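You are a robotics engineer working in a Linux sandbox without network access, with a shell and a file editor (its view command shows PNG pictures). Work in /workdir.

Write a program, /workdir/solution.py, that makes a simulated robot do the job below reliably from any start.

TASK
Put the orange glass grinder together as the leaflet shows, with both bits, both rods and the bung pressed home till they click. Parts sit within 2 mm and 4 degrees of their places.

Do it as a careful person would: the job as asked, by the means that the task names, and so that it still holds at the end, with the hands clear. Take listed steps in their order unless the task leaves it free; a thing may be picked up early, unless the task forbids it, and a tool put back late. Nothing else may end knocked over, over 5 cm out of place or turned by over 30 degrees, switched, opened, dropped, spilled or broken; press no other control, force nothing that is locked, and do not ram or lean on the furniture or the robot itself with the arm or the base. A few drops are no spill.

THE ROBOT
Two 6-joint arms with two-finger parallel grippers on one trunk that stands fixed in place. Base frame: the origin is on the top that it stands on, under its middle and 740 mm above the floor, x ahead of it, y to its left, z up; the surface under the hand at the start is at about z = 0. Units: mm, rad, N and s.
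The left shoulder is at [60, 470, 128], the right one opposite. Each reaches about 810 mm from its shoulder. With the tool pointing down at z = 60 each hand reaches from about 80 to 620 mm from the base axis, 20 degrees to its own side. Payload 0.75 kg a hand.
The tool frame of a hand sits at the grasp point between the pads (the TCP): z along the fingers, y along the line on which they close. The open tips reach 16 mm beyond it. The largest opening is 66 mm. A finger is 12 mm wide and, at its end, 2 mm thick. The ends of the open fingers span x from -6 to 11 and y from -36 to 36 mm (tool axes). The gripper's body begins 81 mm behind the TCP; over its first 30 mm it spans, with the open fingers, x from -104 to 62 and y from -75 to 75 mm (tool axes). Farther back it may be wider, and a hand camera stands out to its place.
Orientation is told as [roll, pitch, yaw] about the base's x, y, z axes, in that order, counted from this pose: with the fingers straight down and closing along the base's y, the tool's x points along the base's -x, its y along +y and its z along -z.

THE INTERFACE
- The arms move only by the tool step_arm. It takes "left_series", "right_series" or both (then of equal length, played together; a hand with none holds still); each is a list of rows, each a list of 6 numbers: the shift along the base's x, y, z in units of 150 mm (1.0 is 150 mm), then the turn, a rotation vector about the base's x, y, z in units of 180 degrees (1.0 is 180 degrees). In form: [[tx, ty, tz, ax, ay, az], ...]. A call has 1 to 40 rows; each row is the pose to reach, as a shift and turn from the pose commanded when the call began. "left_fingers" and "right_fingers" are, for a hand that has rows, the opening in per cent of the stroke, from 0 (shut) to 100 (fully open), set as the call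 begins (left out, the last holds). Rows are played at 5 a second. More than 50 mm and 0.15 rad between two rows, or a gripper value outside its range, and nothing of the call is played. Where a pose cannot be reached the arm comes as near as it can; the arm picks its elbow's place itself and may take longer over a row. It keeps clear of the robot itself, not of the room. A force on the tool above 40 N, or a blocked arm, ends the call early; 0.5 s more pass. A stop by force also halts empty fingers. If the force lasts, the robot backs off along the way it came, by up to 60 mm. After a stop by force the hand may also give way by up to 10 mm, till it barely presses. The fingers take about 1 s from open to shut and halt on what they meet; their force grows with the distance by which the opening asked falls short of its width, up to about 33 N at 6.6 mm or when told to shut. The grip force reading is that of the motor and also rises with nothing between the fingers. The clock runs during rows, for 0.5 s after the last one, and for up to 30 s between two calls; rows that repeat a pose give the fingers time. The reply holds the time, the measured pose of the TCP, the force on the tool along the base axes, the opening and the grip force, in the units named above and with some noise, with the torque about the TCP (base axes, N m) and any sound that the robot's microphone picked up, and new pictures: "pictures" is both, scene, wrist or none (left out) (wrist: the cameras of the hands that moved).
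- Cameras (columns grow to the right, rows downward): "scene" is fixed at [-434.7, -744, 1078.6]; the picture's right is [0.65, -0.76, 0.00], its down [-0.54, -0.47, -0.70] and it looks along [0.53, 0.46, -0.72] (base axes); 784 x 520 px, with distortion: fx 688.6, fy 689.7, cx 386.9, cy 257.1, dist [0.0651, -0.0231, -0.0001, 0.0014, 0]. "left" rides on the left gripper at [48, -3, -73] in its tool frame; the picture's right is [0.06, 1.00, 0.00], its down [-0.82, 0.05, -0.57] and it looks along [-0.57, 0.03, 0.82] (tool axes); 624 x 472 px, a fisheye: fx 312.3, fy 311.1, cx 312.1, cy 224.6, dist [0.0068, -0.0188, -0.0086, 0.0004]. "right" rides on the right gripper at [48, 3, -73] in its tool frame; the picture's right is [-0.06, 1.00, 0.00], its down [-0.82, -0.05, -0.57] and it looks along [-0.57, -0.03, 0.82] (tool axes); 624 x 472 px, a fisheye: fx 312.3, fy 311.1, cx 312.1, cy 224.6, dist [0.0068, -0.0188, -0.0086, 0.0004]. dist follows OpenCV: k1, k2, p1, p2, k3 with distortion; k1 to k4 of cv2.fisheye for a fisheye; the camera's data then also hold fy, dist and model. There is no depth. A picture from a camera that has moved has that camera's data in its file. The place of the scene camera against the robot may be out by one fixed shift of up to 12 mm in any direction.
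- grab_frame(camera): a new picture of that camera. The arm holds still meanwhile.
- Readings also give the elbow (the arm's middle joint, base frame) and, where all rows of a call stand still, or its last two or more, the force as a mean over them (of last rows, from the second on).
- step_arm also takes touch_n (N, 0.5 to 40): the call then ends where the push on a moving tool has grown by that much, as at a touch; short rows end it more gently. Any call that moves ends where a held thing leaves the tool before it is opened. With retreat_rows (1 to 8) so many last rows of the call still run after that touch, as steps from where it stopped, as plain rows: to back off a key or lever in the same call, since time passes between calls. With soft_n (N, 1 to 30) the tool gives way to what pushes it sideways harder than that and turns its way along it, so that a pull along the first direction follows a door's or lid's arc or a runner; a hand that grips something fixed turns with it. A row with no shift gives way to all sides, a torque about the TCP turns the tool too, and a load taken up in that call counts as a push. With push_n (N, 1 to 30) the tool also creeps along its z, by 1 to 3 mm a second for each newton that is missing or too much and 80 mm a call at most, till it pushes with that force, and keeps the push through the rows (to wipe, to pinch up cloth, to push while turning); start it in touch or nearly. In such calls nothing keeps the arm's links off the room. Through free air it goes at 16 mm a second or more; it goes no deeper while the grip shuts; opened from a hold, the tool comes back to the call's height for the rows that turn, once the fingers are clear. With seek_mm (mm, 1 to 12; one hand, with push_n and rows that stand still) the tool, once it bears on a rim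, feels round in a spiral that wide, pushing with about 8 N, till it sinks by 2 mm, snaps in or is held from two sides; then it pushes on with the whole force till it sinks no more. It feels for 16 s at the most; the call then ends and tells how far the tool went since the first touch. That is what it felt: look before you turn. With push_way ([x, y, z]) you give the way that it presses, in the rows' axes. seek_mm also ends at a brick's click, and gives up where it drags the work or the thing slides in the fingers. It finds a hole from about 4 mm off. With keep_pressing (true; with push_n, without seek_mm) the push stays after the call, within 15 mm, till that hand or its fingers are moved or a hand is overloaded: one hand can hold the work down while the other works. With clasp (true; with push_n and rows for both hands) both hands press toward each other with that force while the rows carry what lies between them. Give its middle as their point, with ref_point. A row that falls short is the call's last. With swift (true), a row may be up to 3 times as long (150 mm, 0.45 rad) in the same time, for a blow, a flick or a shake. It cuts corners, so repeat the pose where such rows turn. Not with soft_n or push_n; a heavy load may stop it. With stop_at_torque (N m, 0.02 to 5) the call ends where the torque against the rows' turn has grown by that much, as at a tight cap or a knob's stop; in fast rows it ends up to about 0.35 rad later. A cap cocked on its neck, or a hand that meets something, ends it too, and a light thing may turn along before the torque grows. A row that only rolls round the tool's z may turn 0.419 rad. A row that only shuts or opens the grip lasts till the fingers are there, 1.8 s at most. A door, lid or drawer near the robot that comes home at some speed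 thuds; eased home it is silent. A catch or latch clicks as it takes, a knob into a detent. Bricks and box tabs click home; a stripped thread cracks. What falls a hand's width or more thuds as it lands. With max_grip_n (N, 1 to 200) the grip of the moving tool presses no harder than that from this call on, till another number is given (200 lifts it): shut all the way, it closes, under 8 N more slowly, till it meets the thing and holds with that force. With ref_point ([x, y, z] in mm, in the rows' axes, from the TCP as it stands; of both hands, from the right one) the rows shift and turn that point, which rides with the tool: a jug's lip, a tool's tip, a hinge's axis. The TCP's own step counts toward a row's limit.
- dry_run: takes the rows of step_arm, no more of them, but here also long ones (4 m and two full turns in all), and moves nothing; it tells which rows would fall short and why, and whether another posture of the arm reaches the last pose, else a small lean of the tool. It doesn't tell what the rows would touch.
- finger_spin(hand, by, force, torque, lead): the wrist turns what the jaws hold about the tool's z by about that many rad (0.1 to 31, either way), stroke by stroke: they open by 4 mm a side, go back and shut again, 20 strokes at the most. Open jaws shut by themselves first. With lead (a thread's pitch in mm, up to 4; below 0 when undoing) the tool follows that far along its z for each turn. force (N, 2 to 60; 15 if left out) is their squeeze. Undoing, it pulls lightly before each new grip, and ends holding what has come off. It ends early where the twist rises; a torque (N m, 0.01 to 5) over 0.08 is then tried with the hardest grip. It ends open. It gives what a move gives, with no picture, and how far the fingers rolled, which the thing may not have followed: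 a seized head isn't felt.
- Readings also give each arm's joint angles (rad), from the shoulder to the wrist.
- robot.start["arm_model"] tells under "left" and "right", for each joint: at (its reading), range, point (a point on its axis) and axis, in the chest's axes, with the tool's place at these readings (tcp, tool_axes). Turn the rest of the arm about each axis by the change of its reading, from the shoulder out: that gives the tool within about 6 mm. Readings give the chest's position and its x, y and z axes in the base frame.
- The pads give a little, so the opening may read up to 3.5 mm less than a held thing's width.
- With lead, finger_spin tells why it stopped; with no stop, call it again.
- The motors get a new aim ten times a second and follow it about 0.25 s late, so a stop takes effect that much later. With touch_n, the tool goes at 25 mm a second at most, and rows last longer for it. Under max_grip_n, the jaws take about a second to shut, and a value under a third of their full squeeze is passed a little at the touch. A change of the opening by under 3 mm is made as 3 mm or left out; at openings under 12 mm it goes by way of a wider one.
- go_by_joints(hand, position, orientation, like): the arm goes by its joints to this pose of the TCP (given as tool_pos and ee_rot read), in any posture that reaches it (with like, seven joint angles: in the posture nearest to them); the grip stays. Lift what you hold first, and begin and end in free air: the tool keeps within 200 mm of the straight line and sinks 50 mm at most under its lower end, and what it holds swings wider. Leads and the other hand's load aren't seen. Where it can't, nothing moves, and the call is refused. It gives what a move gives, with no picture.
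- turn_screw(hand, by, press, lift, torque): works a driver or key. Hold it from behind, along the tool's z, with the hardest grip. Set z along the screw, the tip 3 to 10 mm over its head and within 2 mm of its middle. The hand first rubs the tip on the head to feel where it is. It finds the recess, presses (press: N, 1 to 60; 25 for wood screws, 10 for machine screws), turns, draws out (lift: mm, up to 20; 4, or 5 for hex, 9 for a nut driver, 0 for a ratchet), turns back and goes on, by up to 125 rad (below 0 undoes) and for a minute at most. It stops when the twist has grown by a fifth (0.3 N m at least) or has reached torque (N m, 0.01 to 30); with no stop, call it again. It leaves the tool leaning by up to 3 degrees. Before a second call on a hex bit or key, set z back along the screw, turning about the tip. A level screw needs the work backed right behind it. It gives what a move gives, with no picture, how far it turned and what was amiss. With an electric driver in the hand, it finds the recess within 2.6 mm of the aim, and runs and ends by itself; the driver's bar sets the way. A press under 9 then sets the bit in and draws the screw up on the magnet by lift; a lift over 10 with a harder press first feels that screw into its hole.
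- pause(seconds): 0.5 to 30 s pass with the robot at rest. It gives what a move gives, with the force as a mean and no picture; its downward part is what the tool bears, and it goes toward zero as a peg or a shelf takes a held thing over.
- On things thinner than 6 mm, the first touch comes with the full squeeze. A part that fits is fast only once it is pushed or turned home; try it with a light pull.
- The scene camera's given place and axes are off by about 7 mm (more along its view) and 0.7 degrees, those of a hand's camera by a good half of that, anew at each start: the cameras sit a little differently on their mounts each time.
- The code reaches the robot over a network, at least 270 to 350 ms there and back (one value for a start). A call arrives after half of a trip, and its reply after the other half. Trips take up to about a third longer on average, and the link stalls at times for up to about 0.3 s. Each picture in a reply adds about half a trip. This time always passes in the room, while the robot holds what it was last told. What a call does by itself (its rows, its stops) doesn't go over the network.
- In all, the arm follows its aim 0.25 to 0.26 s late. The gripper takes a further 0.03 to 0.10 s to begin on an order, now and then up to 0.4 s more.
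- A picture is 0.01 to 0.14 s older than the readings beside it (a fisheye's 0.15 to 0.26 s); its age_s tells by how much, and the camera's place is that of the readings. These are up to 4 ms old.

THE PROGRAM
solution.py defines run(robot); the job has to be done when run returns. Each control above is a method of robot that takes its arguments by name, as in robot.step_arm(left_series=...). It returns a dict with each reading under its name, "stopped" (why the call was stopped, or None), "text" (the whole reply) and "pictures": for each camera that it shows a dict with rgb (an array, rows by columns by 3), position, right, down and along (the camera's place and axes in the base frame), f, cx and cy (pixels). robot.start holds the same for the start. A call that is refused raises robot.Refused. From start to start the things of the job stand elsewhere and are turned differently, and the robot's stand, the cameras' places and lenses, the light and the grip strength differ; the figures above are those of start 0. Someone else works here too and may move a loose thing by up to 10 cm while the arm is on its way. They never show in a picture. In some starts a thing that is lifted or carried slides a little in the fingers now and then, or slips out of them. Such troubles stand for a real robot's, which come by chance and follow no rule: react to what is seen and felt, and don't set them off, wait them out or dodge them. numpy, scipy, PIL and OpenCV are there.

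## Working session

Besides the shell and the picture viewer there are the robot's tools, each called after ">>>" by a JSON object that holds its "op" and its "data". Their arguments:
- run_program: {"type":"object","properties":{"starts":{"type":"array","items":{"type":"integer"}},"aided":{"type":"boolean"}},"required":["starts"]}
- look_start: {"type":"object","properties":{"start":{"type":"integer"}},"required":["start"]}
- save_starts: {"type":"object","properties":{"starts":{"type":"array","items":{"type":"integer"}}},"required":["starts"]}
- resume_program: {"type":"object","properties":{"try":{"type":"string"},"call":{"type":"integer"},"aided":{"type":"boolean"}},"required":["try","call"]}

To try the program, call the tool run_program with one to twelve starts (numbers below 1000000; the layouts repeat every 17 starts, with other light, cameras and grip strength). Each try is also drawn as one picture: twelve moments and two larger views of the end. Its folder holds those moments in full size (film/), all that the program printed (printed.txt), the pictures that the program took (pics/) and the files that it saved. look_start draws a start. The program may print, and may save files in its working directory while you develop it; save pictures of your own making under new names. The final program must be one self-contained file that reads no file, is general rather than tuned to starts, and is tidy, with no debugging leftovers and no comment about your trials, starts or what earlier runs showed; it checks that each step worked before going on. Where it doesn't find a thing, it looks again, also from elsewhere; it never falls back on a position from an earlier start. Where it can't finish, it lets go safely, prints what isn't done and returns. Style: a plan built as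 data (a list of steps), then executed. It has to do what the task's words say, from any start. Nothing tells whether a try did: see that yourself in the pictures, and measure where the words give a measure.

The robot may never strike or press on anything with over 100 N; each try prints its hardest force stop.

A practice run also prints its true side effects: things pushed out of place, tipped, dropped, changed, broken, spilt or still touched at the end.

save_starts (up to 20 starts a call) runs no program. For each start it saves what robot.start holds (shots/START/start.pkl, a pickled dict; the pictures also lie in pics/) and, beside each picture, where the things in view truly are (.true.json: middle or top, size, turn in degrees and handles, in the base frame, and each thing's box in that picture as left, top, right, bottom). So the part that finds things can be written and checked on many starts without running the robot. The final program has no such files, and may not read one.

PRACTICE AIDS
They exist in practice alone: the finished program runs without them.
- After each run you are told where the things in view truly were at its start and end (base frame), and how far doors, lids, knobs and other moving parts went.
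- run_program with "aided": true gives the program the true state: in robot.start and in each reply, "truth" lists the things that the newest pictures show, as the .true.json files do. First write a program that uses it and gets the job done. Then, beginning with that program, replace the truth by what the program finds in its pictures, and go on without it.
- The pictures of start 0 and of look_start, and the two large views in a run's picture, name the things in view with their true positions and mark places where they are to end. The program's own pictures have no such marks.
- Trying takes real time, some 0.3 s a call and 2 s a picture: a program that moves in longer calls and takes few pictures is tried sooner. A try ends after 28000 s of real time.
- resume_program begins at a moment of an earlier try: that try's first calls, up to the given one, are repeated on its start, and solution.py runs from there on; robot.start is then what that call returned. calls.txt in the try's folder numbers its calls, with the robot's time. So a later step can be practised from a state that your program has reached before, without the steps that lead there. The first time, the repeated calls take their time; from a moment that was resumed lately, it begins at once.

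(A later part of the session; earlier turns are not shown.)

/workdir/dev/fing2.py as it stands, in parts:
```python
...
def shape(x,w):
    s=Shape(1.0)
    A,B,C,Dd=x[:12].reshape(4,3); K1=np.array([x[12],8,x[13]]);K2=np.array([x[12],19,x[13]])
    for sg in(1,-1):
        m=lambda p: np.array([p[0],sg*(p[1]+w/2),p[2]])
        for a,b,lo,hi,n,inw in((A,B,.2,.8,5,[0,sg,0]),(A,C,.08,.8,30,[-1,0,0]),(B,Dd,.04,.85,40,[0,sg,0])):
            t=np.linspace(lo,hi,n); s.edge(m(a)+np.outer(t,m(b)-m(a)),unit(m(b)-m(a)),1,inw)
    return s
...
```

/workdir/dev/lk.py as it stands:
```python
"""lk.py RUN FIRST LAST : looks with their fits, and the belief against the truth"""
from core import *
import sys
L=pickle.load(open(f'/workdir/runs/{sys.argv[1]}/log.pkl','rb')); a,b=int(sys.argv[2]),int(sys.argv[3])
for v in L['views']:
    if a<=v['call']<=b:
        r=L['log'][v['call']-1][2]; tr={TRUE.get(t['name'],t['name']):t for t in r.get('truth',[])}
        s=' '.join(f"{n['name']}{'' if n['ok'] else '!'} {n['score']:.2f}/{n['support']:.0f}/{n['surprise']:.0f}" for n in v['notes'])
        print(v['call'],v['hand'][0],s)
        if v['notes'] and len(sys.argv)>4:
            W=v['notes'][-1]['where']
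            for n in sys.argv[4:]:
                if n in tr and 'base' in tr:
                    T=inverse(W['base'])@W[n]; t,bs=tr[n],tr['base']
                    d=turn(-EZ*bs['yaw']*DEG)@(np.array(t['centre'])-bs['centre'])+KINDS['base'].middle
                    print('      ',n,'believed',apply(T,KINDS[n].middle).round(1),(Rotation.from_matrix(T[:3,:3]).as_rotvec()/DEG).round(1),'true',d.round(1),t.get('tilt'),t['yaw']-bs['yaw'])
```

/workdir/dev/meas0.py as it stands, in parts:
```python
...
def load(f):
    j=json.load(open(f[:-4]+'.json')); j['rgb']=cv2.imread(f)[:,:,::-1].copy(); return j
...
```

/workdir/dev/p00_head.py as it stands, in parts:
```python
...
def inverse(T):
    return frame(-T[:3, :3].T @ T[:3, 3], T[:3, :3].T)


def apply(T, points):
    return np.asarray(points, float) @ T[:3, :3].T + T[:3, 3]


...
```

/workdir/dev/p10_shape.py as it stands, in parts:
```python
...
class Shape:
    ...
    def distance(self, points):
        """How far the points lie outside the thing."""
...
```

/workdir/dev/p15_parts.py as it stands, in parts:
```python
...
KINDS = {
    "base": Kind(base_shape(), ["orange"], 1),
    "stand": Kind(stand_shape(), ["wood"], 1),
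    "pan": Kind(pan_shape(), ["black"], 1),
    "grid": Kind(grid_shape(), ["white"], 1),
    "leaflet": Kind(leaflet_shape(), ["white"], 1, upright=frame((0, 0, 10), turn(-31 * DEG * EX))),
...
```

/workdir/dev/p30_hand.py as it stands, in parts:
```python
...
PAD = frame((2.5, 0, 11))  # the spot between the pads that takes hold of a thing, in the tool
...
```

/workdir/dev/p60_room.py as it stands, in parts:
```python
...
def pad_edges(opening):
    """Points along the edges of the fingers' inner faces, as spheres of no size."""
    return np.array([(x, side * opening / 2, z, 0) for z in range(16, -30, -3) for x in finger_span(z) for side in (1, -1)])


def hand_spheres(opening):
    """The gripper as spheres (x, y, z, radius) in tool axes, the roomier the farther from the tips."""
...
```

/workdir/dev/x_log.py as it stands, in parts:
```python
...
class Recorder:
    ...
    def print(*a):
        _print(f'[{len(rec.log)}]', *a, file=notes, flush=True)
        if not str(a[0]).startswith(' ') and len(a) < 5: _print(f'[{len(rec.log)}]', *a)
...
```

```bash
cd /workdir/dev; export OMP_NUM_THREADS=1; python - <<'E'
from core import *
L=pickle.load(open('/workdir/runs/028_start14/log.pkl','rb'))
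for i in list(range(326,346))+list(range(371,390))+list(range(460,481)):
    n,k,r=L['log'][i-1]
    if n!='grab_frame': continue
    tr={t['name']:t for t in r.get('truth',[])}
    b=[t for t in tr.values() if 'base' in t['name']]; l=[t for t in tr.values() if 'large' in t['name']]
    if l: print(i,l[0]['centre'],l[0].get('tilt'),l[0].get('yaw'), b[0]['centre'] if b else None, b[0]['yaw'] if b else None)
print(l[0])
E
python sv.py 028_start14 329 346 0.5
```

```text
329 [287.0, 35.0, 111.0] 0 90.0 [282.0, 36.0, 63.0] -100.0
331 [287.0, 35.0, 111.0] 0 89.0 [282.0, 36.0, 63.0] -100.0
333 [287.0, 35.0, 111.0] 0 90.0 [282.0, 36.0, 63.0] -100.0
335 [287.0, 35.0, 110.0] 0 90.0 [282.0, 36.0, 63.0] -100.0
337 [287.0, 35.0, 109.0] 1 90.0 [282.0, 36.0, 63.0] -100.0
339 [287.0, 35.0, 109.0] 1 89.0 [282.0, 36.0, 63.0] -100.0
341 [287.0, 35.0, 109.0] 2 89.0 [282.0, 36.0, 63.0] -100.0
343 [287.0, 35.0, 109.0] 2 89.0 [282.0, 36.0, 63.0] -100.0
373 [286.0, 35.0, 112.0] 0 134.0 [281.0, 36.0, 63.0] -100.0
375 [286.0, 35.0, 112.0] 1 134.0 [281.0, 36.0, 63.0] -100.0
377 [286.0, 35.0, 112.0] 1 133.0 [281.0, 36.0, 63.0] -100.0
379 [286.0, 35.0, 111.0] 1 133.0 [281.0, 36.0, 63.0] -100.0
381 [286.0, 35.0, 111.0] 1 133.0 [281.0, 36.0, 63.0] -100.0
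383 [286.0, 35.0, 109.0] 1 134.0 [281.0, 36.0, 63.0] -100.0
385 [286.0, 35.0, 109.0] 1 133.0 [281.0, 36.0, 63.0] -100.0
387 [286.0, 35.0, 109.0] 2 133.0 [281.0, 36.0, 63.0] -100.0
462 [286.0, 35.0, 113.0] 1 -143.0 [281.0, 36.0, 63.0] -100.0
464 [286.0, 35.0, 113.0] 2 -144.0 [281.0, 36.0, 63.0] -100.0
466 [286.0, 35.0, 113.0] 2 -145.0 [281.0, 36.0, 63.0] -100.0
468 [286.0, 35.0, 112.0] 2 -149.0 [281.0, 36.0, 63.0] -100.0
470 [286.0, 35.0, 110.0] 2 -149.0 [281.0, 36.0, 63.0] -100.0
472 [286.0, 35.0, 105.0] 1 -150.0 [281.0, 36.0, 63.0] -100.0
474 [286.0, 35.0, 105.0] 1 -150.0 [281.0, 36.0, 63.0] -100.0
476 [286.0, 35.0, 105.0] 1 -150.0 [281.0, 36.0, 63.0] -100.0
480 [286.0, 35.0, 105.0] 0 -150.0 [281.0, 36.0, 63.0] -100.0
{'name': 'large grinding bit', 'centre': [286.0, 35.0, 105.0], 'size': [19.0, 19.0, 22.0], 'yaw': -150.0, 'tilt': 0, 'foot_top_z': [94.0, 116.0]}
329 l grid 0.79 0.87 s238 x1 | large bit 0.60 0.15 s40 x1 |
331 l grid 0.79 0.84 s236 x0 | large bit 0.62 0.16 s41 x0 |
333 l grid 0.79 0.84 s235 x0 | large bit 0.60 0.15 s40 x1 |
335 l grid 0.79 0.84 s236 x0 | large bit 0.60 0.15 s40 x0 |
337 l grid 0.79 0.83 s231 x1 | large bit 0.61 0.16 s39 x0 |
339 l grid 0.79 0.83 s229 x0 | large bit 0.58 0.18 s37 x3 |
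341 l grid 0.79 0.88 s229 x0 | large bit 0.59 0.17 s37 x4 |
343 l grid 0.78 0.85 s228 x0 | large bit 0.60 0.17 s37 x5 |
```

View /workdir/tmp/a.png

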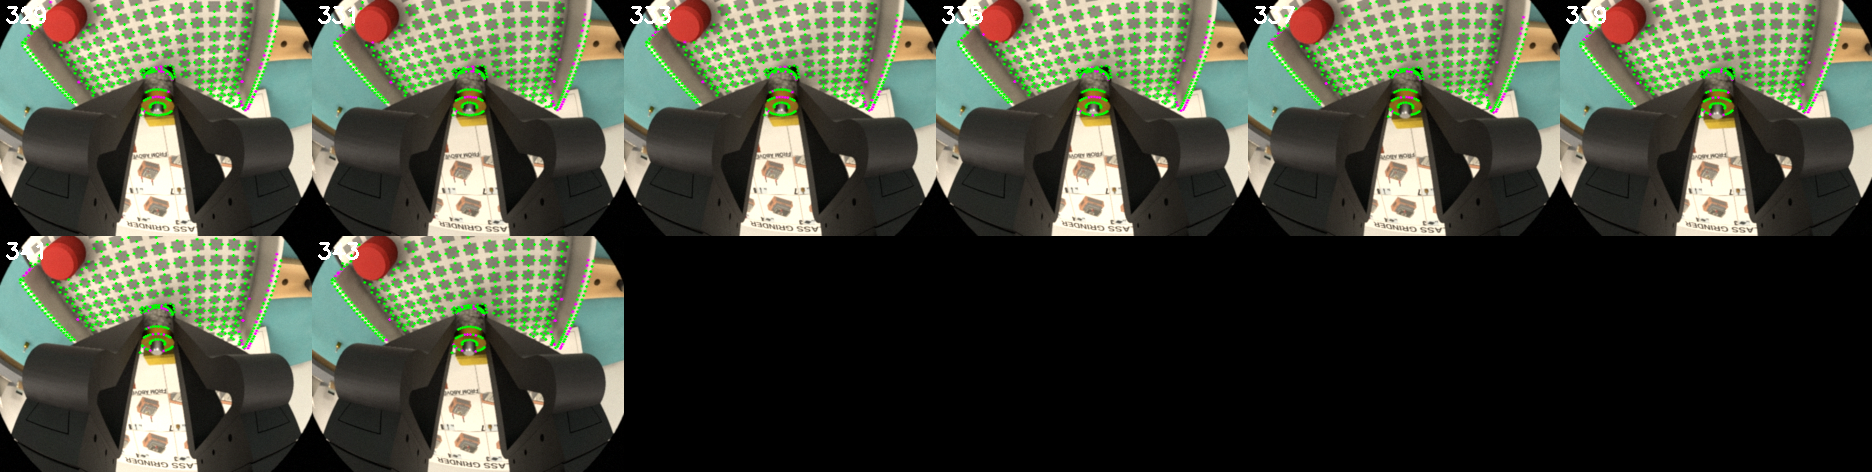

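```bash
cd /workdir/dev; export OMP_NUM_THREADS=1; cat p30_hand.py p60_room.py; python - <<'E'
from core import *
L=pickle.load(open('/workdir/runs/028_start14/log.pkl','rb'))
for v in L['views']:
    if v['call'] in (329,337,343,373,383,387,462,470,476) and v['notes']:
        W=v['notes'][-1]['where']; h=v['hand']
        B=inverse(W['base'])
        print(v['call'],'pad in bit',(inverse(W['large bit'])@W[h]@PAD)[:3,3].round(1),'pad in base',(B@W[h]@PAD)[:3,3].round(1),'tool x',(B@W[h])[:3,0].round(2),'z',(B@W[h])[:3,2].round(2))
        for n in ('grid','sponge','bung'):
            p=apply(inverse(W[n])@W[h],pad_edges(19)[:,:3]); s=hand_spheres(19)
            print('    ',n,KINDS[n].shape.distance(p).min().round(1),(KINDS[n].shape.distance(apply(inverse(W[n])@W[h],s[:,:3]))-s[:,3]).min().round(1),end='')
        print()
E
```

```text
# ------------------------------------------------------------------ the hand as its camera sees it

PAD = frame((2.5, 0, 11))  # the spot between the pads that takes hold of a thing, in the tool
# Corners of a finger in tool axes, y counted from the pad: tip (two), back, far edge, knuckle, root.
TIP_NEAR, TIP_FAR, BACK, FAR = (8.04, 0.24, 17.05), (-2.0, -0.2, 15.86), (15.86, 20.33, -25), (-25.55, 6.46, -48)
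KNUCKLE = [(17.5, 26, -35), (28, 24, -48), (25.5, 27, -55), (17, 30, -73), (10, 30, -90), (-35, 6, -85), (-29, 7, -56)]


def finger_points(corners, side, opening):
    return (np.array(corners, float) + [0, opening / 2, 0]) * [1, side, 1]


def finger_shape(opening):
    shape = Shape(1.0)
    for side in (1, -1):
        for a, b, start, end, n, inward in ((TIP_NEAR, TIP_FAR, 0.2, 0.8, 5, side * EY), (TIP_NEAR, BACK, 0.08, 0.8, 30, -EX),
                                            (TIP_FAR, FAR, 0.04, 0.85, 40, side * EY)):
            a, b = finger_points([a, b], side, opening)
            shape.edge(a + np.outer(np.linspace(start, end, n), b - a), unit(b - a), 1.0, inward)
    return shape


def camera_mount(pictures, side, opening):
    """Where the camera truly sits on the tool, from where its pictures show the fingers."""
    axes = [[0.06 * side, -0.8167, -0.574], [0.9982, 0.049 * side, 0.0344 * side], [0, -0.575, 0.8181]]
    drawn = frame((47.6, -3 * side, -73.1), Rotation.from_matrix(axes).as_matrix())
    fits = [Fit(picture, finger_shape(opening), inverse(drawn), spread(3, 3, 5, 0.25, 0.25, 0.25), seed=seed)
            for picture in pictures for seed in range(3)]
    return inverse(max(fits, key=lambda fit: fit.score).pose)


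def mask_fingers(picture, mount, opening):
    """Takes the fingers and the gripper's body out of the picture's clear area."""
    covered = np.zeros_like(picture.clear)
    for side in (1, -1):
        corners = finger_points([FAR, TIP_FAR, TIP_NEAR, BACK] + KNUCKLE + [FAR], side, opening)
        path = np.concatenate([np.linspace(a, b, 8) for a, b in zip(corners, corners[1:])])
        cv2.fillPoly(covered, [np.rint(picture.project(apply(inverse(mount), path))).astype(np.int32)], 1)
    covered[425:] = 1
    picture.clear[cv2.dilate(covered, cv2.getStructuringElement(cv2.MORPH_ELLIPSE, (7, 7))) > 0] = 0



# ------------------------------------------------------------------ keeping clear of things

def finger_span(z):
    """From where to where a finger reaches along the tool's x."""
    return max(-2 - 0.37 * (16 - z), -30), min(8 + 0.19 * (16 - z) + 0.35 * max(0, -25 - z), 28)


def pad_edges(opening):
    """Points along the edges of the fingers' inner faces, as spheres of no size."""
    return np.array([(x, side * opening / 2, z, 0) for z in range(16, -30, -3) for x in finger_span(z) for side in (1, -1)])


def hand_spheres(opening):
    """The gripper as spheres (x, y, z, radius) in tool axes, the roomier the farther from the tips."""
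    spheres = []
    for z in (15, 11, 6, 0, -7, -15, -25, -37, -50, -66):
        thick, (far, near) = min(2 + 0.4 * (15 - z), 26), finger_span(z)
        for x in np.linspace(far + thick / 2, near - thick / 2, 3):
            spheres += [(x, side * (opening + thick) / 2, z, thick / 2 + 0.03 * (15 - z)) for side in (1, -1)]
    for x, y, z in itertools.product(np.linspace(-88, 46, 7), np.linspace(-59, 59, 6), (-97, -130)):
        spheres.append((x, y, z, 23))
    return np.array(spheres + [(54, 0, -84, 26), (0, 0, -165, 55)])


def body_spheres(shape):
    """A held thing as spheres that fill the box round it."""
    low, high = shape.bounds
    radius = min(high - low) / 2
    axes = [np.linspace(a + radius, b - radius, int(np.ceil((b - a - 2 * radius) / 14)) + 1) for a, b in zip(low, high)]
    return np.array([(*p, radius) for p in itertools.product(*axes)])


class Room:
    """What an arm has to keep clear of: the table, the robot itself, and things as (shape, pose) pairs."""

    def __init__(self, belief, hand, things, other_arm=np.zeros((0, 4))):
        self.belief, self.hand, self.balls = belief, hand, other_arm
        self.things = [(shape, inverse(T), *shape.bounds) for shape, T in things + [(FIXED, np.eye(4))]]

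    def gaps(self, points, radii):
        """The free room round spheres, up to 40 mm."""
        flat, radii = points.reshape(-1, 3), np.broadcast_to(radii, points.shape[:-1]).ravel()
        gaps = np.minimum(flat[:, 2] - radii, 40)
        for shape, back, low, high in self.things:
            local = apply(back, flat)
            near = np.flatnonzero(np.maximum(low - local, local - high).max(1) < gaps + radii)
            gaps[near] = np.minimum(gaps[near], shape.distance(local[near]) - radii[near])
        for ball in self.balls:
            gaps = np.minimum(gaps, np.linalg.norm(flat - ball[:3], axis=1) - ball[3] - radii)
        return gaps.reshape(points.shape[:-1])

    def clearance(self, q, spheres):
        """The least free room round the arm and these spheres on its tool, for each row of joint angles."""
        elbow, wrist, T = self.belief.links_at(self.hand, q)
        forearm = wrist[:, None] + np.linspace(0, 1, 5)[:, None] * (elbow - wrist)[:, None]
        points = spheres[:, :3] @ T[:, :3, :3].transpose(0, 2, 1) + T[:, None, :3, 3]
        return self.gaps(np.concatenate([points, forearm], 1), np.r_[spheres[:, 3], [55] * 5]).min(1)

    @staticmethod
    def detours(start, goal):
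        """Corners for a way from start to goal: first the plain ones, then ones drawn at random."""
        up, rng = np.array([0, -1, 0, 0, 1, 0.0]), np.random.default_rng(0)
        for a, b in sorted(itertools.product((0, 0.08, 0.16, 0.3, 0.5), repeat=2), key=sum):
            yield [start + a * up, goal + b * up]
        for (reach, height, lean), a in itertools.product(((300, 300, 0), (200, 300, 0), (420, 330, 15), (200, 380, 5)), (0, 0.1)):
            yield [start + a * up, *[np.r_[q[0], over(0, reach, height, lean)[1:5], q[5]] for q in (start, goal)], goal + a * up]
        for _ in range(250):
            high = over(0, rng.uniform(200, 450), rng.uniform(230, 380), rng.uniform(0, 25))
            high[0] = start[0] + rng.random() * (goal[0] - start[0]) + rng.normal(0, 0.35)
            a, b = rng.choice((0, 0.08, 0.16, 0.3), 2)
            yield [start + a * up, np.r_[high[:5], start[5]], np.r_[high[:5], goal[5]], goal + b * up]

    def route(self, start, goal, spheres):
        """A path of joint angles that keeps clear of things, or None."""
        ends = self.clearance(np.array([start, goal]), spheres)
        low, high = np.minimum(LOW + 0.12, np.minimum(start, goal)), np.maximum(HIGH - 0.12, np.maximum(start, goal))
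        best = (-np.inf, None)
        for count, detour in enumerate(self.detours(start, goal)):
            corners = [start, *np.clip(detour, low, high), goal]
            path = np.vstack([[start]] + [np.linspace(a, b, int(np.linalg.norm((b - a) * MM_PER_RAD) / 14) + 2)[1:]
                                          for a, b in zip(corners, corners[1:]) if np.any(a != b)])
            gone = np.r_[0, np.cumsum(np.linalg.norm(np.diff(path, axis=0) * MM_PER_RAD, axis=1))]
            wanted = np.minimum(35, np.minimum(ends[0] - 1 + 0.2 * gone, ends[1] - 1 + 0.2 * (gone[-1] - gone)))
            clearance = self.clearance(path, spheres)
            spare = np.min(clearance - wanted)
            if spare > best[0] and clearance.min() > min(*ends, 12) - 4:
                best = (spare, path)
            if best[0] >= -0.1 * max(0, count - 30):
                break
        return best[1]


def strain(q):
    """How ill postures suit the arm; infinite where it cannot take them."""
    margin = np.minimum(q - LOW, HIGH - q)
    cost = 8 * np.maximum(0, 0.45 - margin[..., 2]) ** 2 + 6 * np.maximum(0, 0.7 - margin[..., 4]) ** 2
    cost += 0.1 * q[..., 3] ** 2 + 0.02 * q[..., 5] ** 2 + 0.5 * np.maximum(0, 0.5 - margin[..., 5])
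    return np.where((margin > [0.1, 0.1, 0.2, 0.6, 0.08, 0.15]).all(-1) & (q[..., 4] > 0.25), cost, np.inf)


def paced(path, pace=42):
    """Rows along a path, so many mm apart, eased in and out."""
    steps = np.abs(np.diff(path, axis=0))
    steps = np.maximum(np.linalg.norm(steps * MM_PER_RAD, axis=1), steps[:, 3:].max(1) * 330)
    gone = np.r_[0, np.cumsum(steps + 1e-9)]
    speeds = np.ones(int(gone[-1] / pace) + 3)
    speeds[0], speeds[-2:] = 0.5, (0.6, 0.25)
    marks = np.cumsum(speeds) / speeds.sum() * gone[-1]
    return np.stack([np.interp(marks, gone, column) for column in path.T], 1)
329 pad in bit [ 0.4  0.2 10.7] pad in base [ -0.2   4.3 110.7] tool x [-0.24 -0.89 -0.4 ] z [ 0.12  0.38 -0.92]
     grid 5.8 6.0     sponge 4.5 3.7     bung 42.3 35.3
337 pad in bit [ 0.4  0.2 10.7] pad in base [ -0.3   4.3 109. ] tool x [-0.24 -0.89 -0.4 ] z [ 0.12  0.38 -0.92]
     grid 4.1 4.2     sponge 4.6 3.4     bung 41.8 34.4
343 pad in bit [ 0.5  0.3 10.4] pad in base [ -0.2   4.6 108.2] tool x [-0.23 -0.89 -0.4 ] z [ 0.12  0.38 -0.92]
     grid 3.3 3.4     sponge 4.4 3.2     bung 41.6 34.1
373 pad in bit [ 0.5  0.2 10.2] pad in base [  0.4   4.1 112.3] tool x [ 0.46 -0.79 -0.41] z [-0.2   0.36 -0.91]
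     grid 7.1 7.3     sponge 2.8 1.3     bung 42.8 41.8
383 pad in bit [ 0.7  0.4 10.4] pad in base [  0.4   4.2 108.5] tool x [ 0.46 -0.79 -0.41] z [-0.2   0.36 -0.91]
     grid 3.5 3.7     sponge 2.8 0.6     bung 40.4 38.4
387 pad in bit [0.8 0.4 8.1] pad in base [  0.6   4.1 105.7] tool x [ 0.46 -0.79 -0.41] z [-0.2   0.36 -0.91]
     grid 0.8 1.0     sponge 2.8 0.7     bung 38.3 35.6
462 pad in bit [ 0.1 -0.2 11.7] pad in base [  0.4   4.3 114.6] tool x [ 0.23 -0.89 -0.39] z [-0.13  0.36 -0.92]
     grid 9.2 9.4     sponge 4.1 3.2     bung 43.1 40.8
470 pad in bit [ 0.1 -0.2 11.4] pad in base [  0.3   4.3 111.2] tool x [ 0.23 -0.89 -0.38] z [-0.13  0.36 -0.92]
     grid 5.8 6.0     sponge 4.2 3.2     bung 41.4 38.2
476 pad in bit [ 0.1 -0.4 11.2] pad in base [  0.3   4.4 105.8] tool x [ 0.23 -0.89 -0.39] z [-0.13  0.36 -0.92]
     grid 0.4 0.6     sponge 4.1 2.7     bung 37.8 33.8
```

```bash
cd /workdir/dev; export OMP_NUM_THREADS=1; cat sv.py | head -40; python lk.py 028_start14 580 606 "small bit" | cut -c1-220; python sv.py 028_start14 584 606 0.75
```

```text
"""sv.py RUN FIRST LAST [scale] : contact sheet of the looks between two call numbers"""
from core import *
import sys
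L=pickle.load(open(f'/workdir/runs/{sys.argv[1]}/log.pkl','rb')); a,b=int(sys.argv[2]),int(sys.argv[3]); sc=float(sys.argv[4]) if len(sys.argv)>4 else 1
ims=[]
for v in L['views']:
    if a<=v['call']<=b:
        im=cv2.imdecode(L['log'][v['call']-1][2]['pictures'][v['hand']]['rgb'],1)[:,:,::-1]
        im=cv2.resize(cv2.convertScaleAbs(im,alpha=1.4),None,fx=sc,fy=sc,interpolation=cv2.INTER_CUBIC if sc>1 else cv2.INTER_AREA)
        for n in v['notes']:
            if n['px'] is not None:
                for p,m in zip(n['px'],n['merit']):
                    q=(p+.5)*sc-.5; cv2.circle(im,(int(q[0]*8),int(q[1]*8)),int(5+2*sc),((0,255,0) if n['ok'] else (0,255,255)) if m>.3 else (255,0,255),-1,cv2.LINE_AA,3)
        cv2.putText(im,str(v['call']),(5,22),0,.7,(255,255,255),2)
        if len(sys.argv)>5: im=im[:int(330*sc),int(112*sc):int(512*sc)]; cv2.putText(im,str(v['call']),(5,22),0,.7,(255,255,255),2)
        ims.append(im)
        print(v['call'],v['hand'][0],*[f"{n['name']}{'' if n['ok'] else '!!'} {n['score']:.2f} {n['agreement']:.2f} s{n['support']:.0f} x{n['surprise']:.0f} |" for n in v['notes']])
cv2.imwrite('/workdir/tmp/a.png',grid_(ims,max(1,min(len(ims),int(1950/ims[0].shape[1])))))
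580 r grid 0.86/318/1 small bit 0.57/29/1
       small bit believed [  0.5   4.2 131.7] [-2.4  1.2 15.7] true [ -0.1   6.1 132.8] 4 -19.0
582 r grid 0.86/317/0 small bit 0.62/32/0
       small bit believed [  0.5   4.3 131.6] [-2.5  1.2 15.9] true [ -0.1   6.1 132.8] 4 -19.0
586 r grid 0.87/261/1 stand 0.76/67/1 base 0.82/69/1 small bit 0.57/37/1
       small bit believed [  0.6   4.1 132.5] [-1.9  1.5 15.9] true [ -0.1   6.1 132.8] 4 -19.0
588 r grid 0.90/454/2 stand 0.65/56/1 base 0.78/57/5 small bit 0.54/29/3
       small bit believed [  1.1   5.5 132.5] [-3.8  2.1 15.9] true [ -0.1   6.1 132.8] 4 -19.0
590 r grid 0.87/401/3 stand 0.69/55/2 base 0.65/81/6 small bit 0.62/31/3
       small bit believed [  1.    6.9 132. ] [-4.   1.5 15.9] true [ -0.1   6.1 132.8] 4 -19.0
593 l grid 0.87/416/1 stand 0.76/70/2 small bit! 0.47/23/-1 small bit! 0.47/23/-1 base 0.69/766/1 small bit! 0.47/23/-1 small bit! 0.47/23/-1
       small bit believed [  1.    6.9 132. ] [-4.   1.5 15.9] true [ -0.1   6.1 132.8] 4 -19.0
595 l base 0.68/93/8 grid 0.82/422/12 small bit 0.59/23/5
       small bit believed [  0.3   5.8 131.5] [-3.4  1.2 15.9] true [ -0.1   6.1 132.8] 4 -19.0
597 l grid 0.86/341/1 stand 0.75/69/1 small bit! 0.50/28/-1 small bit! 0.50/28/-1
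       small bit believed [  0.3   5.7 131.5] [-3.4  1.2 15.9] true [ -0.1   6.1 132.8] 4 -19.0
599 l grid 0.85/399/1 stand 0.78/86/1 small bit! 0.48/23/-1 small bit! 0.48/23/-1 base 0.71/752/1 small bit! 0.48/23/-1 small bit! 0.48/23/-1
       small bit believed [  0.3   5.7 131.4] [-3.4  1.2 15.9] true [ -0.1   6.1 132.8] 4 -19.0
601 l base 0.67/98/2 grid 0.84/430/2 small bit! 0.47/19/-1 small bit! 0.47/19/-1
       small bit believed [  0.3   5.7 131.5] [-3.4  1.2 15.9] true [ -0.1   6.1 132.8] 4 -19.0
603 l base 0.55/71/1 grid 0.78/234/3 small bit! 0.42/11/-1 small bit! 0.42/11/-1
       small bit believed [  0.3   5.7 131.5] [-3.4  1.2 15.9] true [ -0.1   6.1 132.8] 4 -19.0
606 l base 0.53/63/1 grid 0.64/107/3 pan 0.52/79/11 stand 0.75/126/2
       small bit believed [  0.2   5.8 131.5] [-3.4  1.2 15.9] true [ -0.1   6.1 132.8] 4 -19.0
586 r grid 0.87 0.85 s261 x1 | stand 0.76 1.00 s67 x1 | base 0.82 0.66 s69 x1 | small bit 0.57 0.13 s37 x1 |
588 r grid 0.90 0.83 s454 x2 | stand 0.65 1.00 s56 x1 | base 0.78 0.86 s57 x5 | small bit 0.54 0.14 s29 x3 |
590 r grid 0.87 0.83 s401 x3 | stand 0.69 1.00 s55 x2 | base 0.65 0.79 s81 x6 | small bit 0.62 0.15 s31 x3 |
593 l grid 0.87 0.84 s416 x1 | stand 0.76 1.00 s70 x2 | small bit!! 0.47 0.15 s23 x-1 | small bit!! 0.47 0.15 s23 x-1 | base 0.69 0.65 s766 x1 | small bit!! 0.47 0.16 s23 x-1 | small bit!! 0.47 0.16 s23 x-1 |
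595 l base 0.68 0.91 s93 x8 | grid 0.82 0.77 s422 x12 | small bit 0.59 0.14 s23 x5 |
597 l grid 0.86 0.80 s341 x1 | stand 0.75 0.91 s69 x1 | small bit!! 0.50 0.08 s28 x-1 | small bit!! 0.50 0.08 s28 x-1 |
599 l grid 0.85 0.76 s399 x1 | stand 0.78 0.97 s86 x1 | small bit!! 0.48 0.07 s23 x-1 | small bit!! 0.48 0.07 s23 x-1 | base 0.71 0.55 s752 x1 | small bit!! 0.48 0.07 s23 x-1 | small bit!! 0.48 0.07 s23 x-1 |
601 l base 0.67 0.85 s98 x2 | grid 0.84 0.79 s430 x2 | small bit!! 0.47 0.24 s19 x-1 | small bit!! 0.47 0.24 s19 x-1 |
603 l base 0.55 0.50 s71 x1 | grid 0.78 0.90 s234 x3 | small bit!! 0.42 0.27 s11 x-1 | small bit!! 0.42 0.27 s11 x-1 |
606 l base 0.53 0.65 s63 x1 | grid 0.64 0.80 s107 x3 | pan 0.52 0.52 s79 x11 | stand 0.75 0.94 s126 x2 |
```

View /workdir/tmp/a.png

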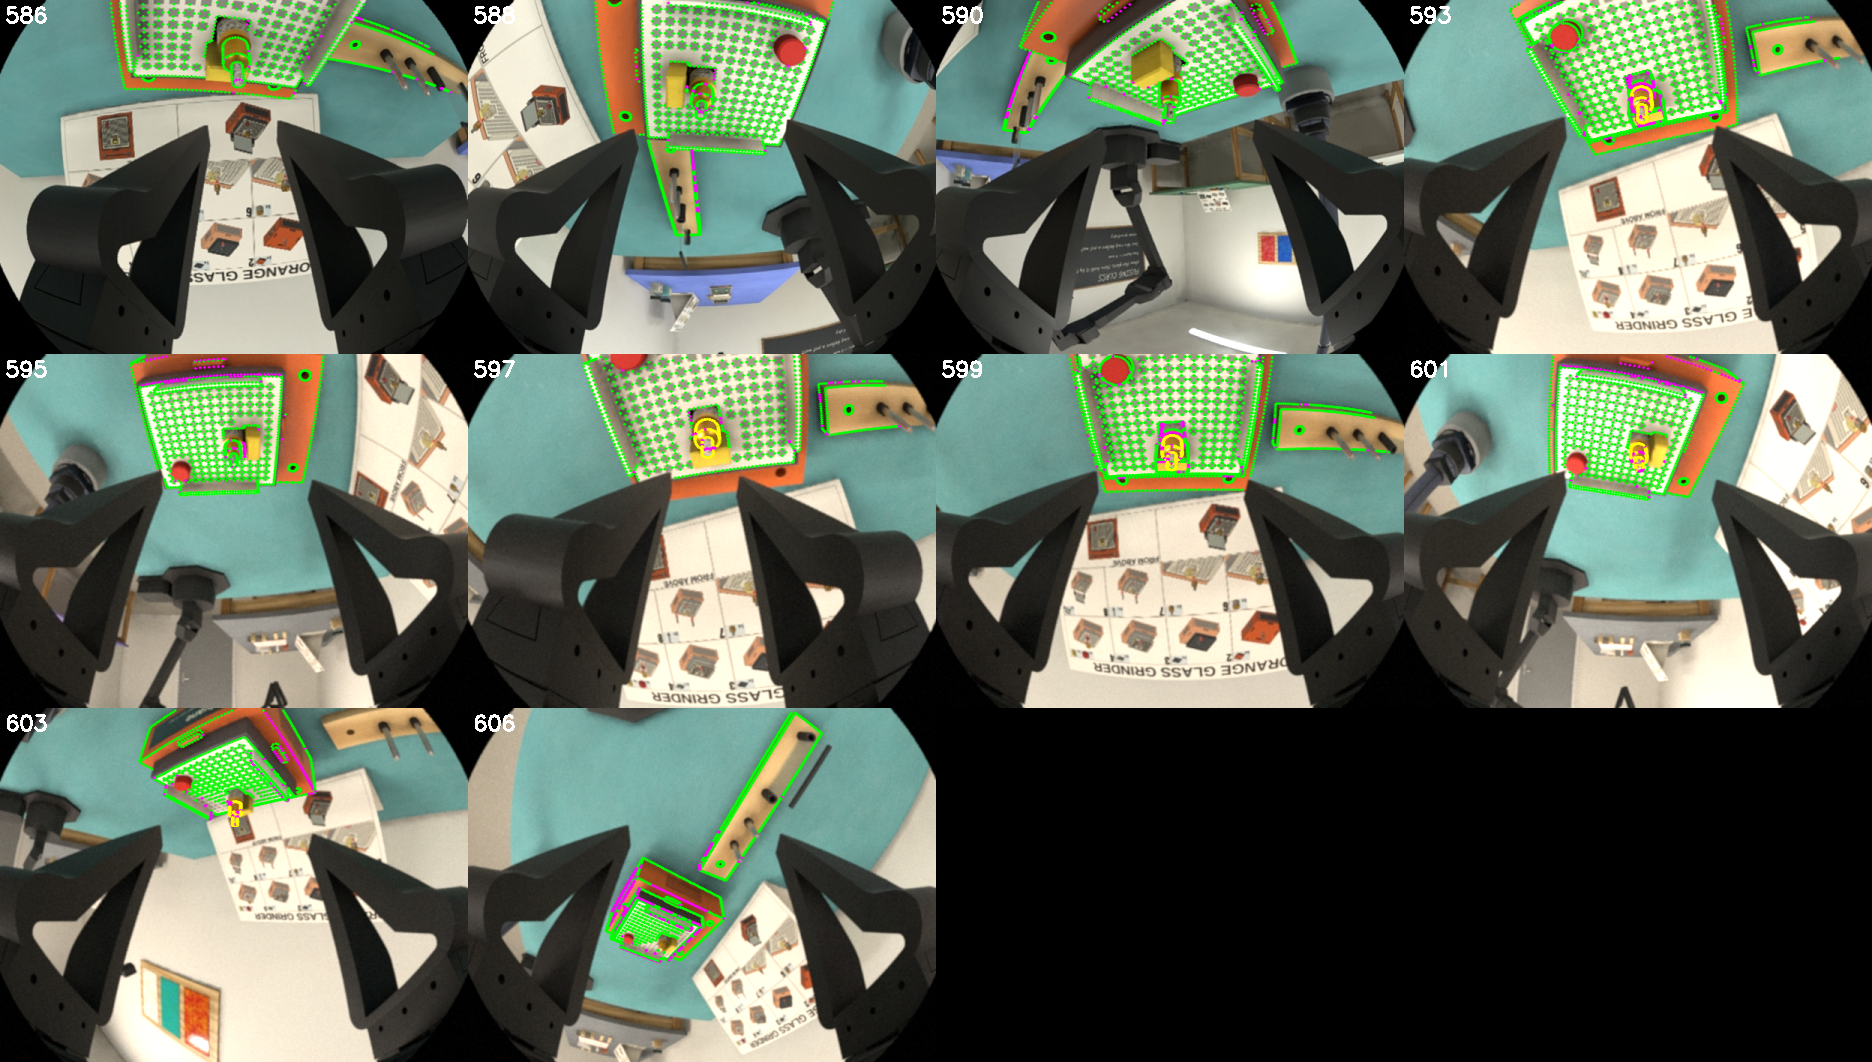

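```bash
cd /workdir/runs; grep -v "only" 028_start10/notes.txt | cut -c1-110 | awk -F'[][]' '($2>=140 && $2<=300) || ($2>=470 && $2<=690)'
```

```text
[143]    rim 33.5 [ 0.22 -0.78  0.4 ]
[155]    rim 6.3 [0.41 3.14 0.38]
[160]    felt [1.7 0.9 0.6] [ 2.7  7.5 13.6]
[162]    seen [1.5 0.8 0.3] 
[165]    after True [1.25 0.58 0.16]
[168] bung left 0.23 tilt -22 at [ 0.  0. 16.] False
[175]    close left [12.99  1.46 -0.78  0.04]
[184]    grasp [ 0.45 -0.65  0.53]
[191] bung: the left arm can't go straight there
[199]    close bung [21.06  1.04  1.56  0.39]
[211] bung right 0.01 tilt -7 at [ 0.  0. 15.] False
[217]    close right [16.01  0.71  0.14  0.3 ]
[226]    grasp [ 0.14 -0.4   0.32]
[236]    close bung [12.65  1.35 -0.03  0.3 ]
[248]    rim 7 [0.68 0.   0.29]
[253]    felt [0.3 3.6 0.7] [ 1.1  1.2 15.2]
[255]    seen [0.1 3.6 0.6] 
[257]    circle 1.3 4 [0.1 3.9 0.6] [2.4 3.  5.4]  
[259]    circle 1.3 4 [0.1 3.9 0.7] [-1.5 -1.5  7.5]  
[261]    circle 1.3 4 [0.1 3.9 0.7] [ 3.1  2.8 14.9]  
[263]    circle 1.3 4 [0.2 3.5 0.7] [ 1.2  1.6 14. ]  
[265]    circle 1.3 4 [0.3 0.1 0.5] [-0.2 -0.9 16.5] CLICK 
[267]    circle 1.3 4 [ 0.3 -0.4  0.4] [ 1.6  1.7 27. ] CLICK 
[269]    circle 1.3 4 [ 0.3 -0.4  0.4] [ 1.1 -1.  28.2] CLICK 
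[273]    after True [0.22 0.39 0.8 ]
[276] sponge right 2.19 tilt 45 at [ 0.  0. 36.] True
[283]    close right [18.34  0.88  0.19  0.27]
[293]    grasp [ 0.5  -0.42  0.54]
[470]    circle 2 1 [ 0.7  6.2 11.6] [ 0.9  4.8 15.5]  
[472]    circle 2.5 1 [ 0.7  6.1 11.6] [-3.8 -5.8  5.7]  
[473]    felt [ 0.7  6.1 11.6] [-0.8  0.3 15. ]
[475]    seen [ 0.6  6.4 11.6] 
[481]    close small bit [10.83  2.06  5.43  0.7 ]
[492]    rim 8.2 [0.31 1.79 1.66]
[499]    circle 1.5 1 [0.7 7.1 5.3] [1.1 1.5 4.4]  
[501]    circle 2 1 [ 1.5  7.1 12.6] [2.  3.2 5.8]  
[503]    circle 2.5 1 [ 1.4  7.  12.4] [-0.9 -1.5  5.4]  
[505]    circle 3 1 [ 1.3  7.  12.6] [-2.1 -6.1  4.1]  
[505]    felt [ 1.3  7.  12.6] [-2.1 -6.1  4.1]
[507]    seen [ 1.4  7.1 12.8] 
[513]    close small bit [10.46  1.53 -0.39  0.2 ]
[522]    rim 8.2 [0.15 2.67 1.35]
[527]    circle 1.5 1 [2.  7.6 5.1] [-0.1  0.2 10.4]  
[529]    circle 2 1 [1.8 7.5 5.5] [-4.  -6.5  6.2]  
[531]    circle 2.5 1 [ 1.7  6.6 11.5] [-2.3 -3.9 12.7]  
[533]    circle 3 1 [ 0.8  6.3 11.6] [-4.5 -5.9  7.8]  
[533]    felt [ 0.8  6.3 11.6] [-4.5 -5.9  7.8]
[535]    seen [ 0.8  6.4 12. ] 
[536] small bit: it didn't go in
[544]    close small bit [20.03  1.33  1.28  0.23]
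[556]    rim 8.2 [0.23 0.54 0.61]
[563]    circle 1.5 1 [0.1 6.2 9.6] [ 0.5 -7.  11.5]  
[565]    circle 2 1 [0.2 5.8 9.6] [ 0.  -6.9 12.1]  
[566]    felt [0.  5.7 9.3] [ 1.  -6.1 14.3]
[568]    seen [0.1 6.  9.2] 
[574]    close small bit [13.68  1.87  0.81  0.36]
[581]    rim 8.2 [0.17 2.85 0.54]
[589]    circle 1.5 1 [0.8 5.2 9.6] [ 1.1 -3.   9.3]  
[590]    felt [0.8 5.1 9.4] [-0.5 -4.9 11.8]
[592]    seen [0.8 5.2 9.5] 
[598]    close small bit [8.76 1.65 1.03 0.78]
[603]    rim 8.2 [0.22 1.84 0.56]
[609]    circle 1.5 1 [1.  5.9 3. ] [ 0.7 -1.5  6.8]  
[610]    felt [0.8 5.9 2.8] [ 0.9 -3.1  9.1]
[612]    seen [0.7 6.  2.7] 
[614]    circle 1.3 4 [0.6 6.1 2.8] [ 1.  -3.   4.6]  
[616]    circle 1.3 4 [0.7 5.5 1.2] [-0.1 -5.   8. ]  
[618]    circle 1.3 4 [0.9 3.7 0.2] [-2.7 -0.9 10.2]  
[620]    circle 1.3 4 [2.1 0.1 6.5] [-0.4 -5.8 17.4] CLICK 
[622]    circle 1.3 4 [2.3 0.  7.6] [ -3.  -10.4  23.1] CLICK 
[624]    circle 1.3 4 [ 1.8 -0.1  8.1] [-2.1 -8.9 27.8] CLICK 
[626]    circle 1.3 4 [ 1.9 -0.1  8.1] [ 0.9 -3.3 27.3] CLICK 
[630]    after True [2.14 1.06 5.94]
[632]    after True [2.91 2.25 6.89]
[634]    after True [1.84 1.55 5.74]
[634] small bit: it doesn't sit right
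[637] small bit left -0.05 tilt -15 at [ 0.  0. 10.] False
[643]    close left [16.02  2.49  0.33  0.48]
[656]    grasp [ 0.59 -2.5   0.9 ]
[659]    circle 1.3 4 [0.5 1.4 6.6] [ 2.1 -5.  10.3] CLICK 
[661]    circle 1.3 4 [0.5 1.3 6.8] [-0.6  0.3 12.9] CLICK 
[663]    circle 1.3 4 [0.5 1.2 6.9] [ 1.4 -2.3 18.2] CLICK 
[665]    circle 1.3 4 [0.5 1.  7.1] [ 1.8 -4.7 21.1] CLICK 
[667]    circle 1.3 4 [0.4 0.9 7. ] [ 1.7 -2.5 28.5] CLICK 
[669]    circle 1.3 4 [0.3 1.1 7.1] [ 1.5 -2.3 35.6] CLICK 
[671]    circle 1.3 4 [3.3 2.7 0.6] [-0.2 -1.9 36. ] CLICK 
[675]    after True [1.63 3.49 0.1 ]
[677]    after True [1.68 3.1  3.3 ]
[679]    after True [1.97 1.7  2.17]
[681] first rod left -0.29 tilt -15 at [ 0.  0. 33.] False
[687]    close left [26.91  0.37  0.43  0.17]
```

```bash
cd /workdir/runs; grep -v "only" 028_start16/notes.txt | cut -c1-110 | awk -F'[][]' '($2>=200 && $2<=310)'; grep -h "after" 028_start9/notes.txt 028_start16/notes.txt | tr '\n' ' '
```

```text
[206]    grasp [ 0.48 -0.07  0.56]
[216]    close bung [14.33  2.34  1.52  0.58]
[227]    rim 7 [0.52 1.01 0.45]
[231]    circle 1.5 1 [0.2 6.4 0.4] [-2.  -7.   1.9]  
[233]    circle 2 1 [0.1 6.3 0.3] [-0.5 -3.6  4.2]  
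[235]    circle 2.5 1 [0.  5.8 0.3] [ 0.2 -1.3  8.3]  
[235]    felt [0.  5.8 0.3] [ 0.2 -1.3  8.3]
[237]    seen [0.  5.8 0.3] 
[239]    circle 1.3 4 [0.1 5.8 0.2] [0.7 2.5 3.4]  
[241]    circle 1.3 4 [0.2 5.4 0.3] [ 1.1  3.9 10.3]  
[243]    circle 1.3 4 [0.3 4.6 0.3] [-0.1 -1.2  8.8]  
[245]    circle 1.3 4 [0.7 0.6 0.6] [1.2 3.3 9.8] CLICK 
[247]    circle 1.3 4 [ 0.1 -0.3  0.7] [-0.1  0.6 21.8] CLICK 
[249]    circle 1.3 4 [ 0.1 -0.3  0.8] [-1.1 -2.9 23.2] CLICK 
[251]    circle 1.3 4 [ 0.1 -0.2  0.9] [ 1.   3.4 33.4] CLICK 
[255]    after True [2.08 0.62 1.05]
[257]    after True [3.02 0.59 0.7 ]
[260]    after True [3.27 0.58 0.25]
[260] bung: it doesn't sit right
[264] bung left 0.02 tilt -15 at [ 0.  0. 16.] False
[270]    close left [14.11  1.33  1.2   0.6 ]
[278]    grasp [0.45 0.67 0.18]
[281]    circle 1.3 4 [ 0.7 -0.2  0.4] [-0.6  5.8  7.9] CLICK 
[283]    circle 1.3 4 [ 0.8 -0.4  0.6] [ 1.3 -3.3 16.2] CLICK 
[285]    circle 1.3 4 [ 0.6 -0.2  0.6] [-0.3  3.3 14.1] CLICK 
[287]    circle 1.3 4 [ 0.7 -0.2  0.5] [ 2.8 -9.2 25.1] CLICK 
[289]    circle 1.3 4 [ 0.3 -0.2  0.5] [ 0.1  6.1 20.3] CLICK 
[291]    circle 1.3 4 [ 0.2 -0.   0.6] [0.1 2.3 1.3] CLICK stopped in row 11 (left hand): the force on the too
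[295]    after True [0.32 0.15 0.96]
[298] sponge right 0.17 tilt 30 at [ 0.  0. 36.] False
[304]    close right [19.2   1.3  -0.12  0.26]
[106]    after True [0.61 0.4  0.36] [168]    after True [0.56 1.02 0.56] [231]    after True [ 0.39 -0.06  1.23] [295]    after True [1.1  0.43 1.26] [364]    after True [0.2  0.27 0.76] [419]    after True [0.16 0.7  0.77] [485]    after True [0.51 0.08 0.19] [557]    after True [0.24 1.13 0.26] [620]    after True [0.37 3.21 1.46] [622]    after True [2.57 2.61 3.92] [624]    after True [0.33 0.54 0.9 ] [124]    after True [0.8  0.55 0.15] [190]    after True [0.7  0.7  0.25] [255]    after True [2.08 0.62 1.05] [257]    after True [3.02 0.59 0.7 ] [260]    after True [3.27 0.58 0.25] [291]    circle 1.3 4 [ 0.2 -0.   0.6] [0.1 2.3 1.3] CLICK stopped in row 11 (left hand): the force on the tool passed its limit at 40 N (the readings are from after the stop); the commanded pose is now the measured one [295]    after True [0.32 0.15 0.96] [344]    after True [1.27 0.37 1.28] [412]    after False [1.16 0.85 0.5 ] [414]    after True [0.49 0.67 0.19] [474]    after True [0.52 2.94 1.62] [476]    after False [0.51 2.95 1.61] [478]    after True [0.21 2.   2.18] [551]    after True [0.49 1.93 0.37] [614]    after True [0.47 1.61 0.3 ] [674]    after True [0.37 3.14 0.75] [676]    after True [2.26 2.75 4.06] [678]    after True [0.62 0.32 0.47] 
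```

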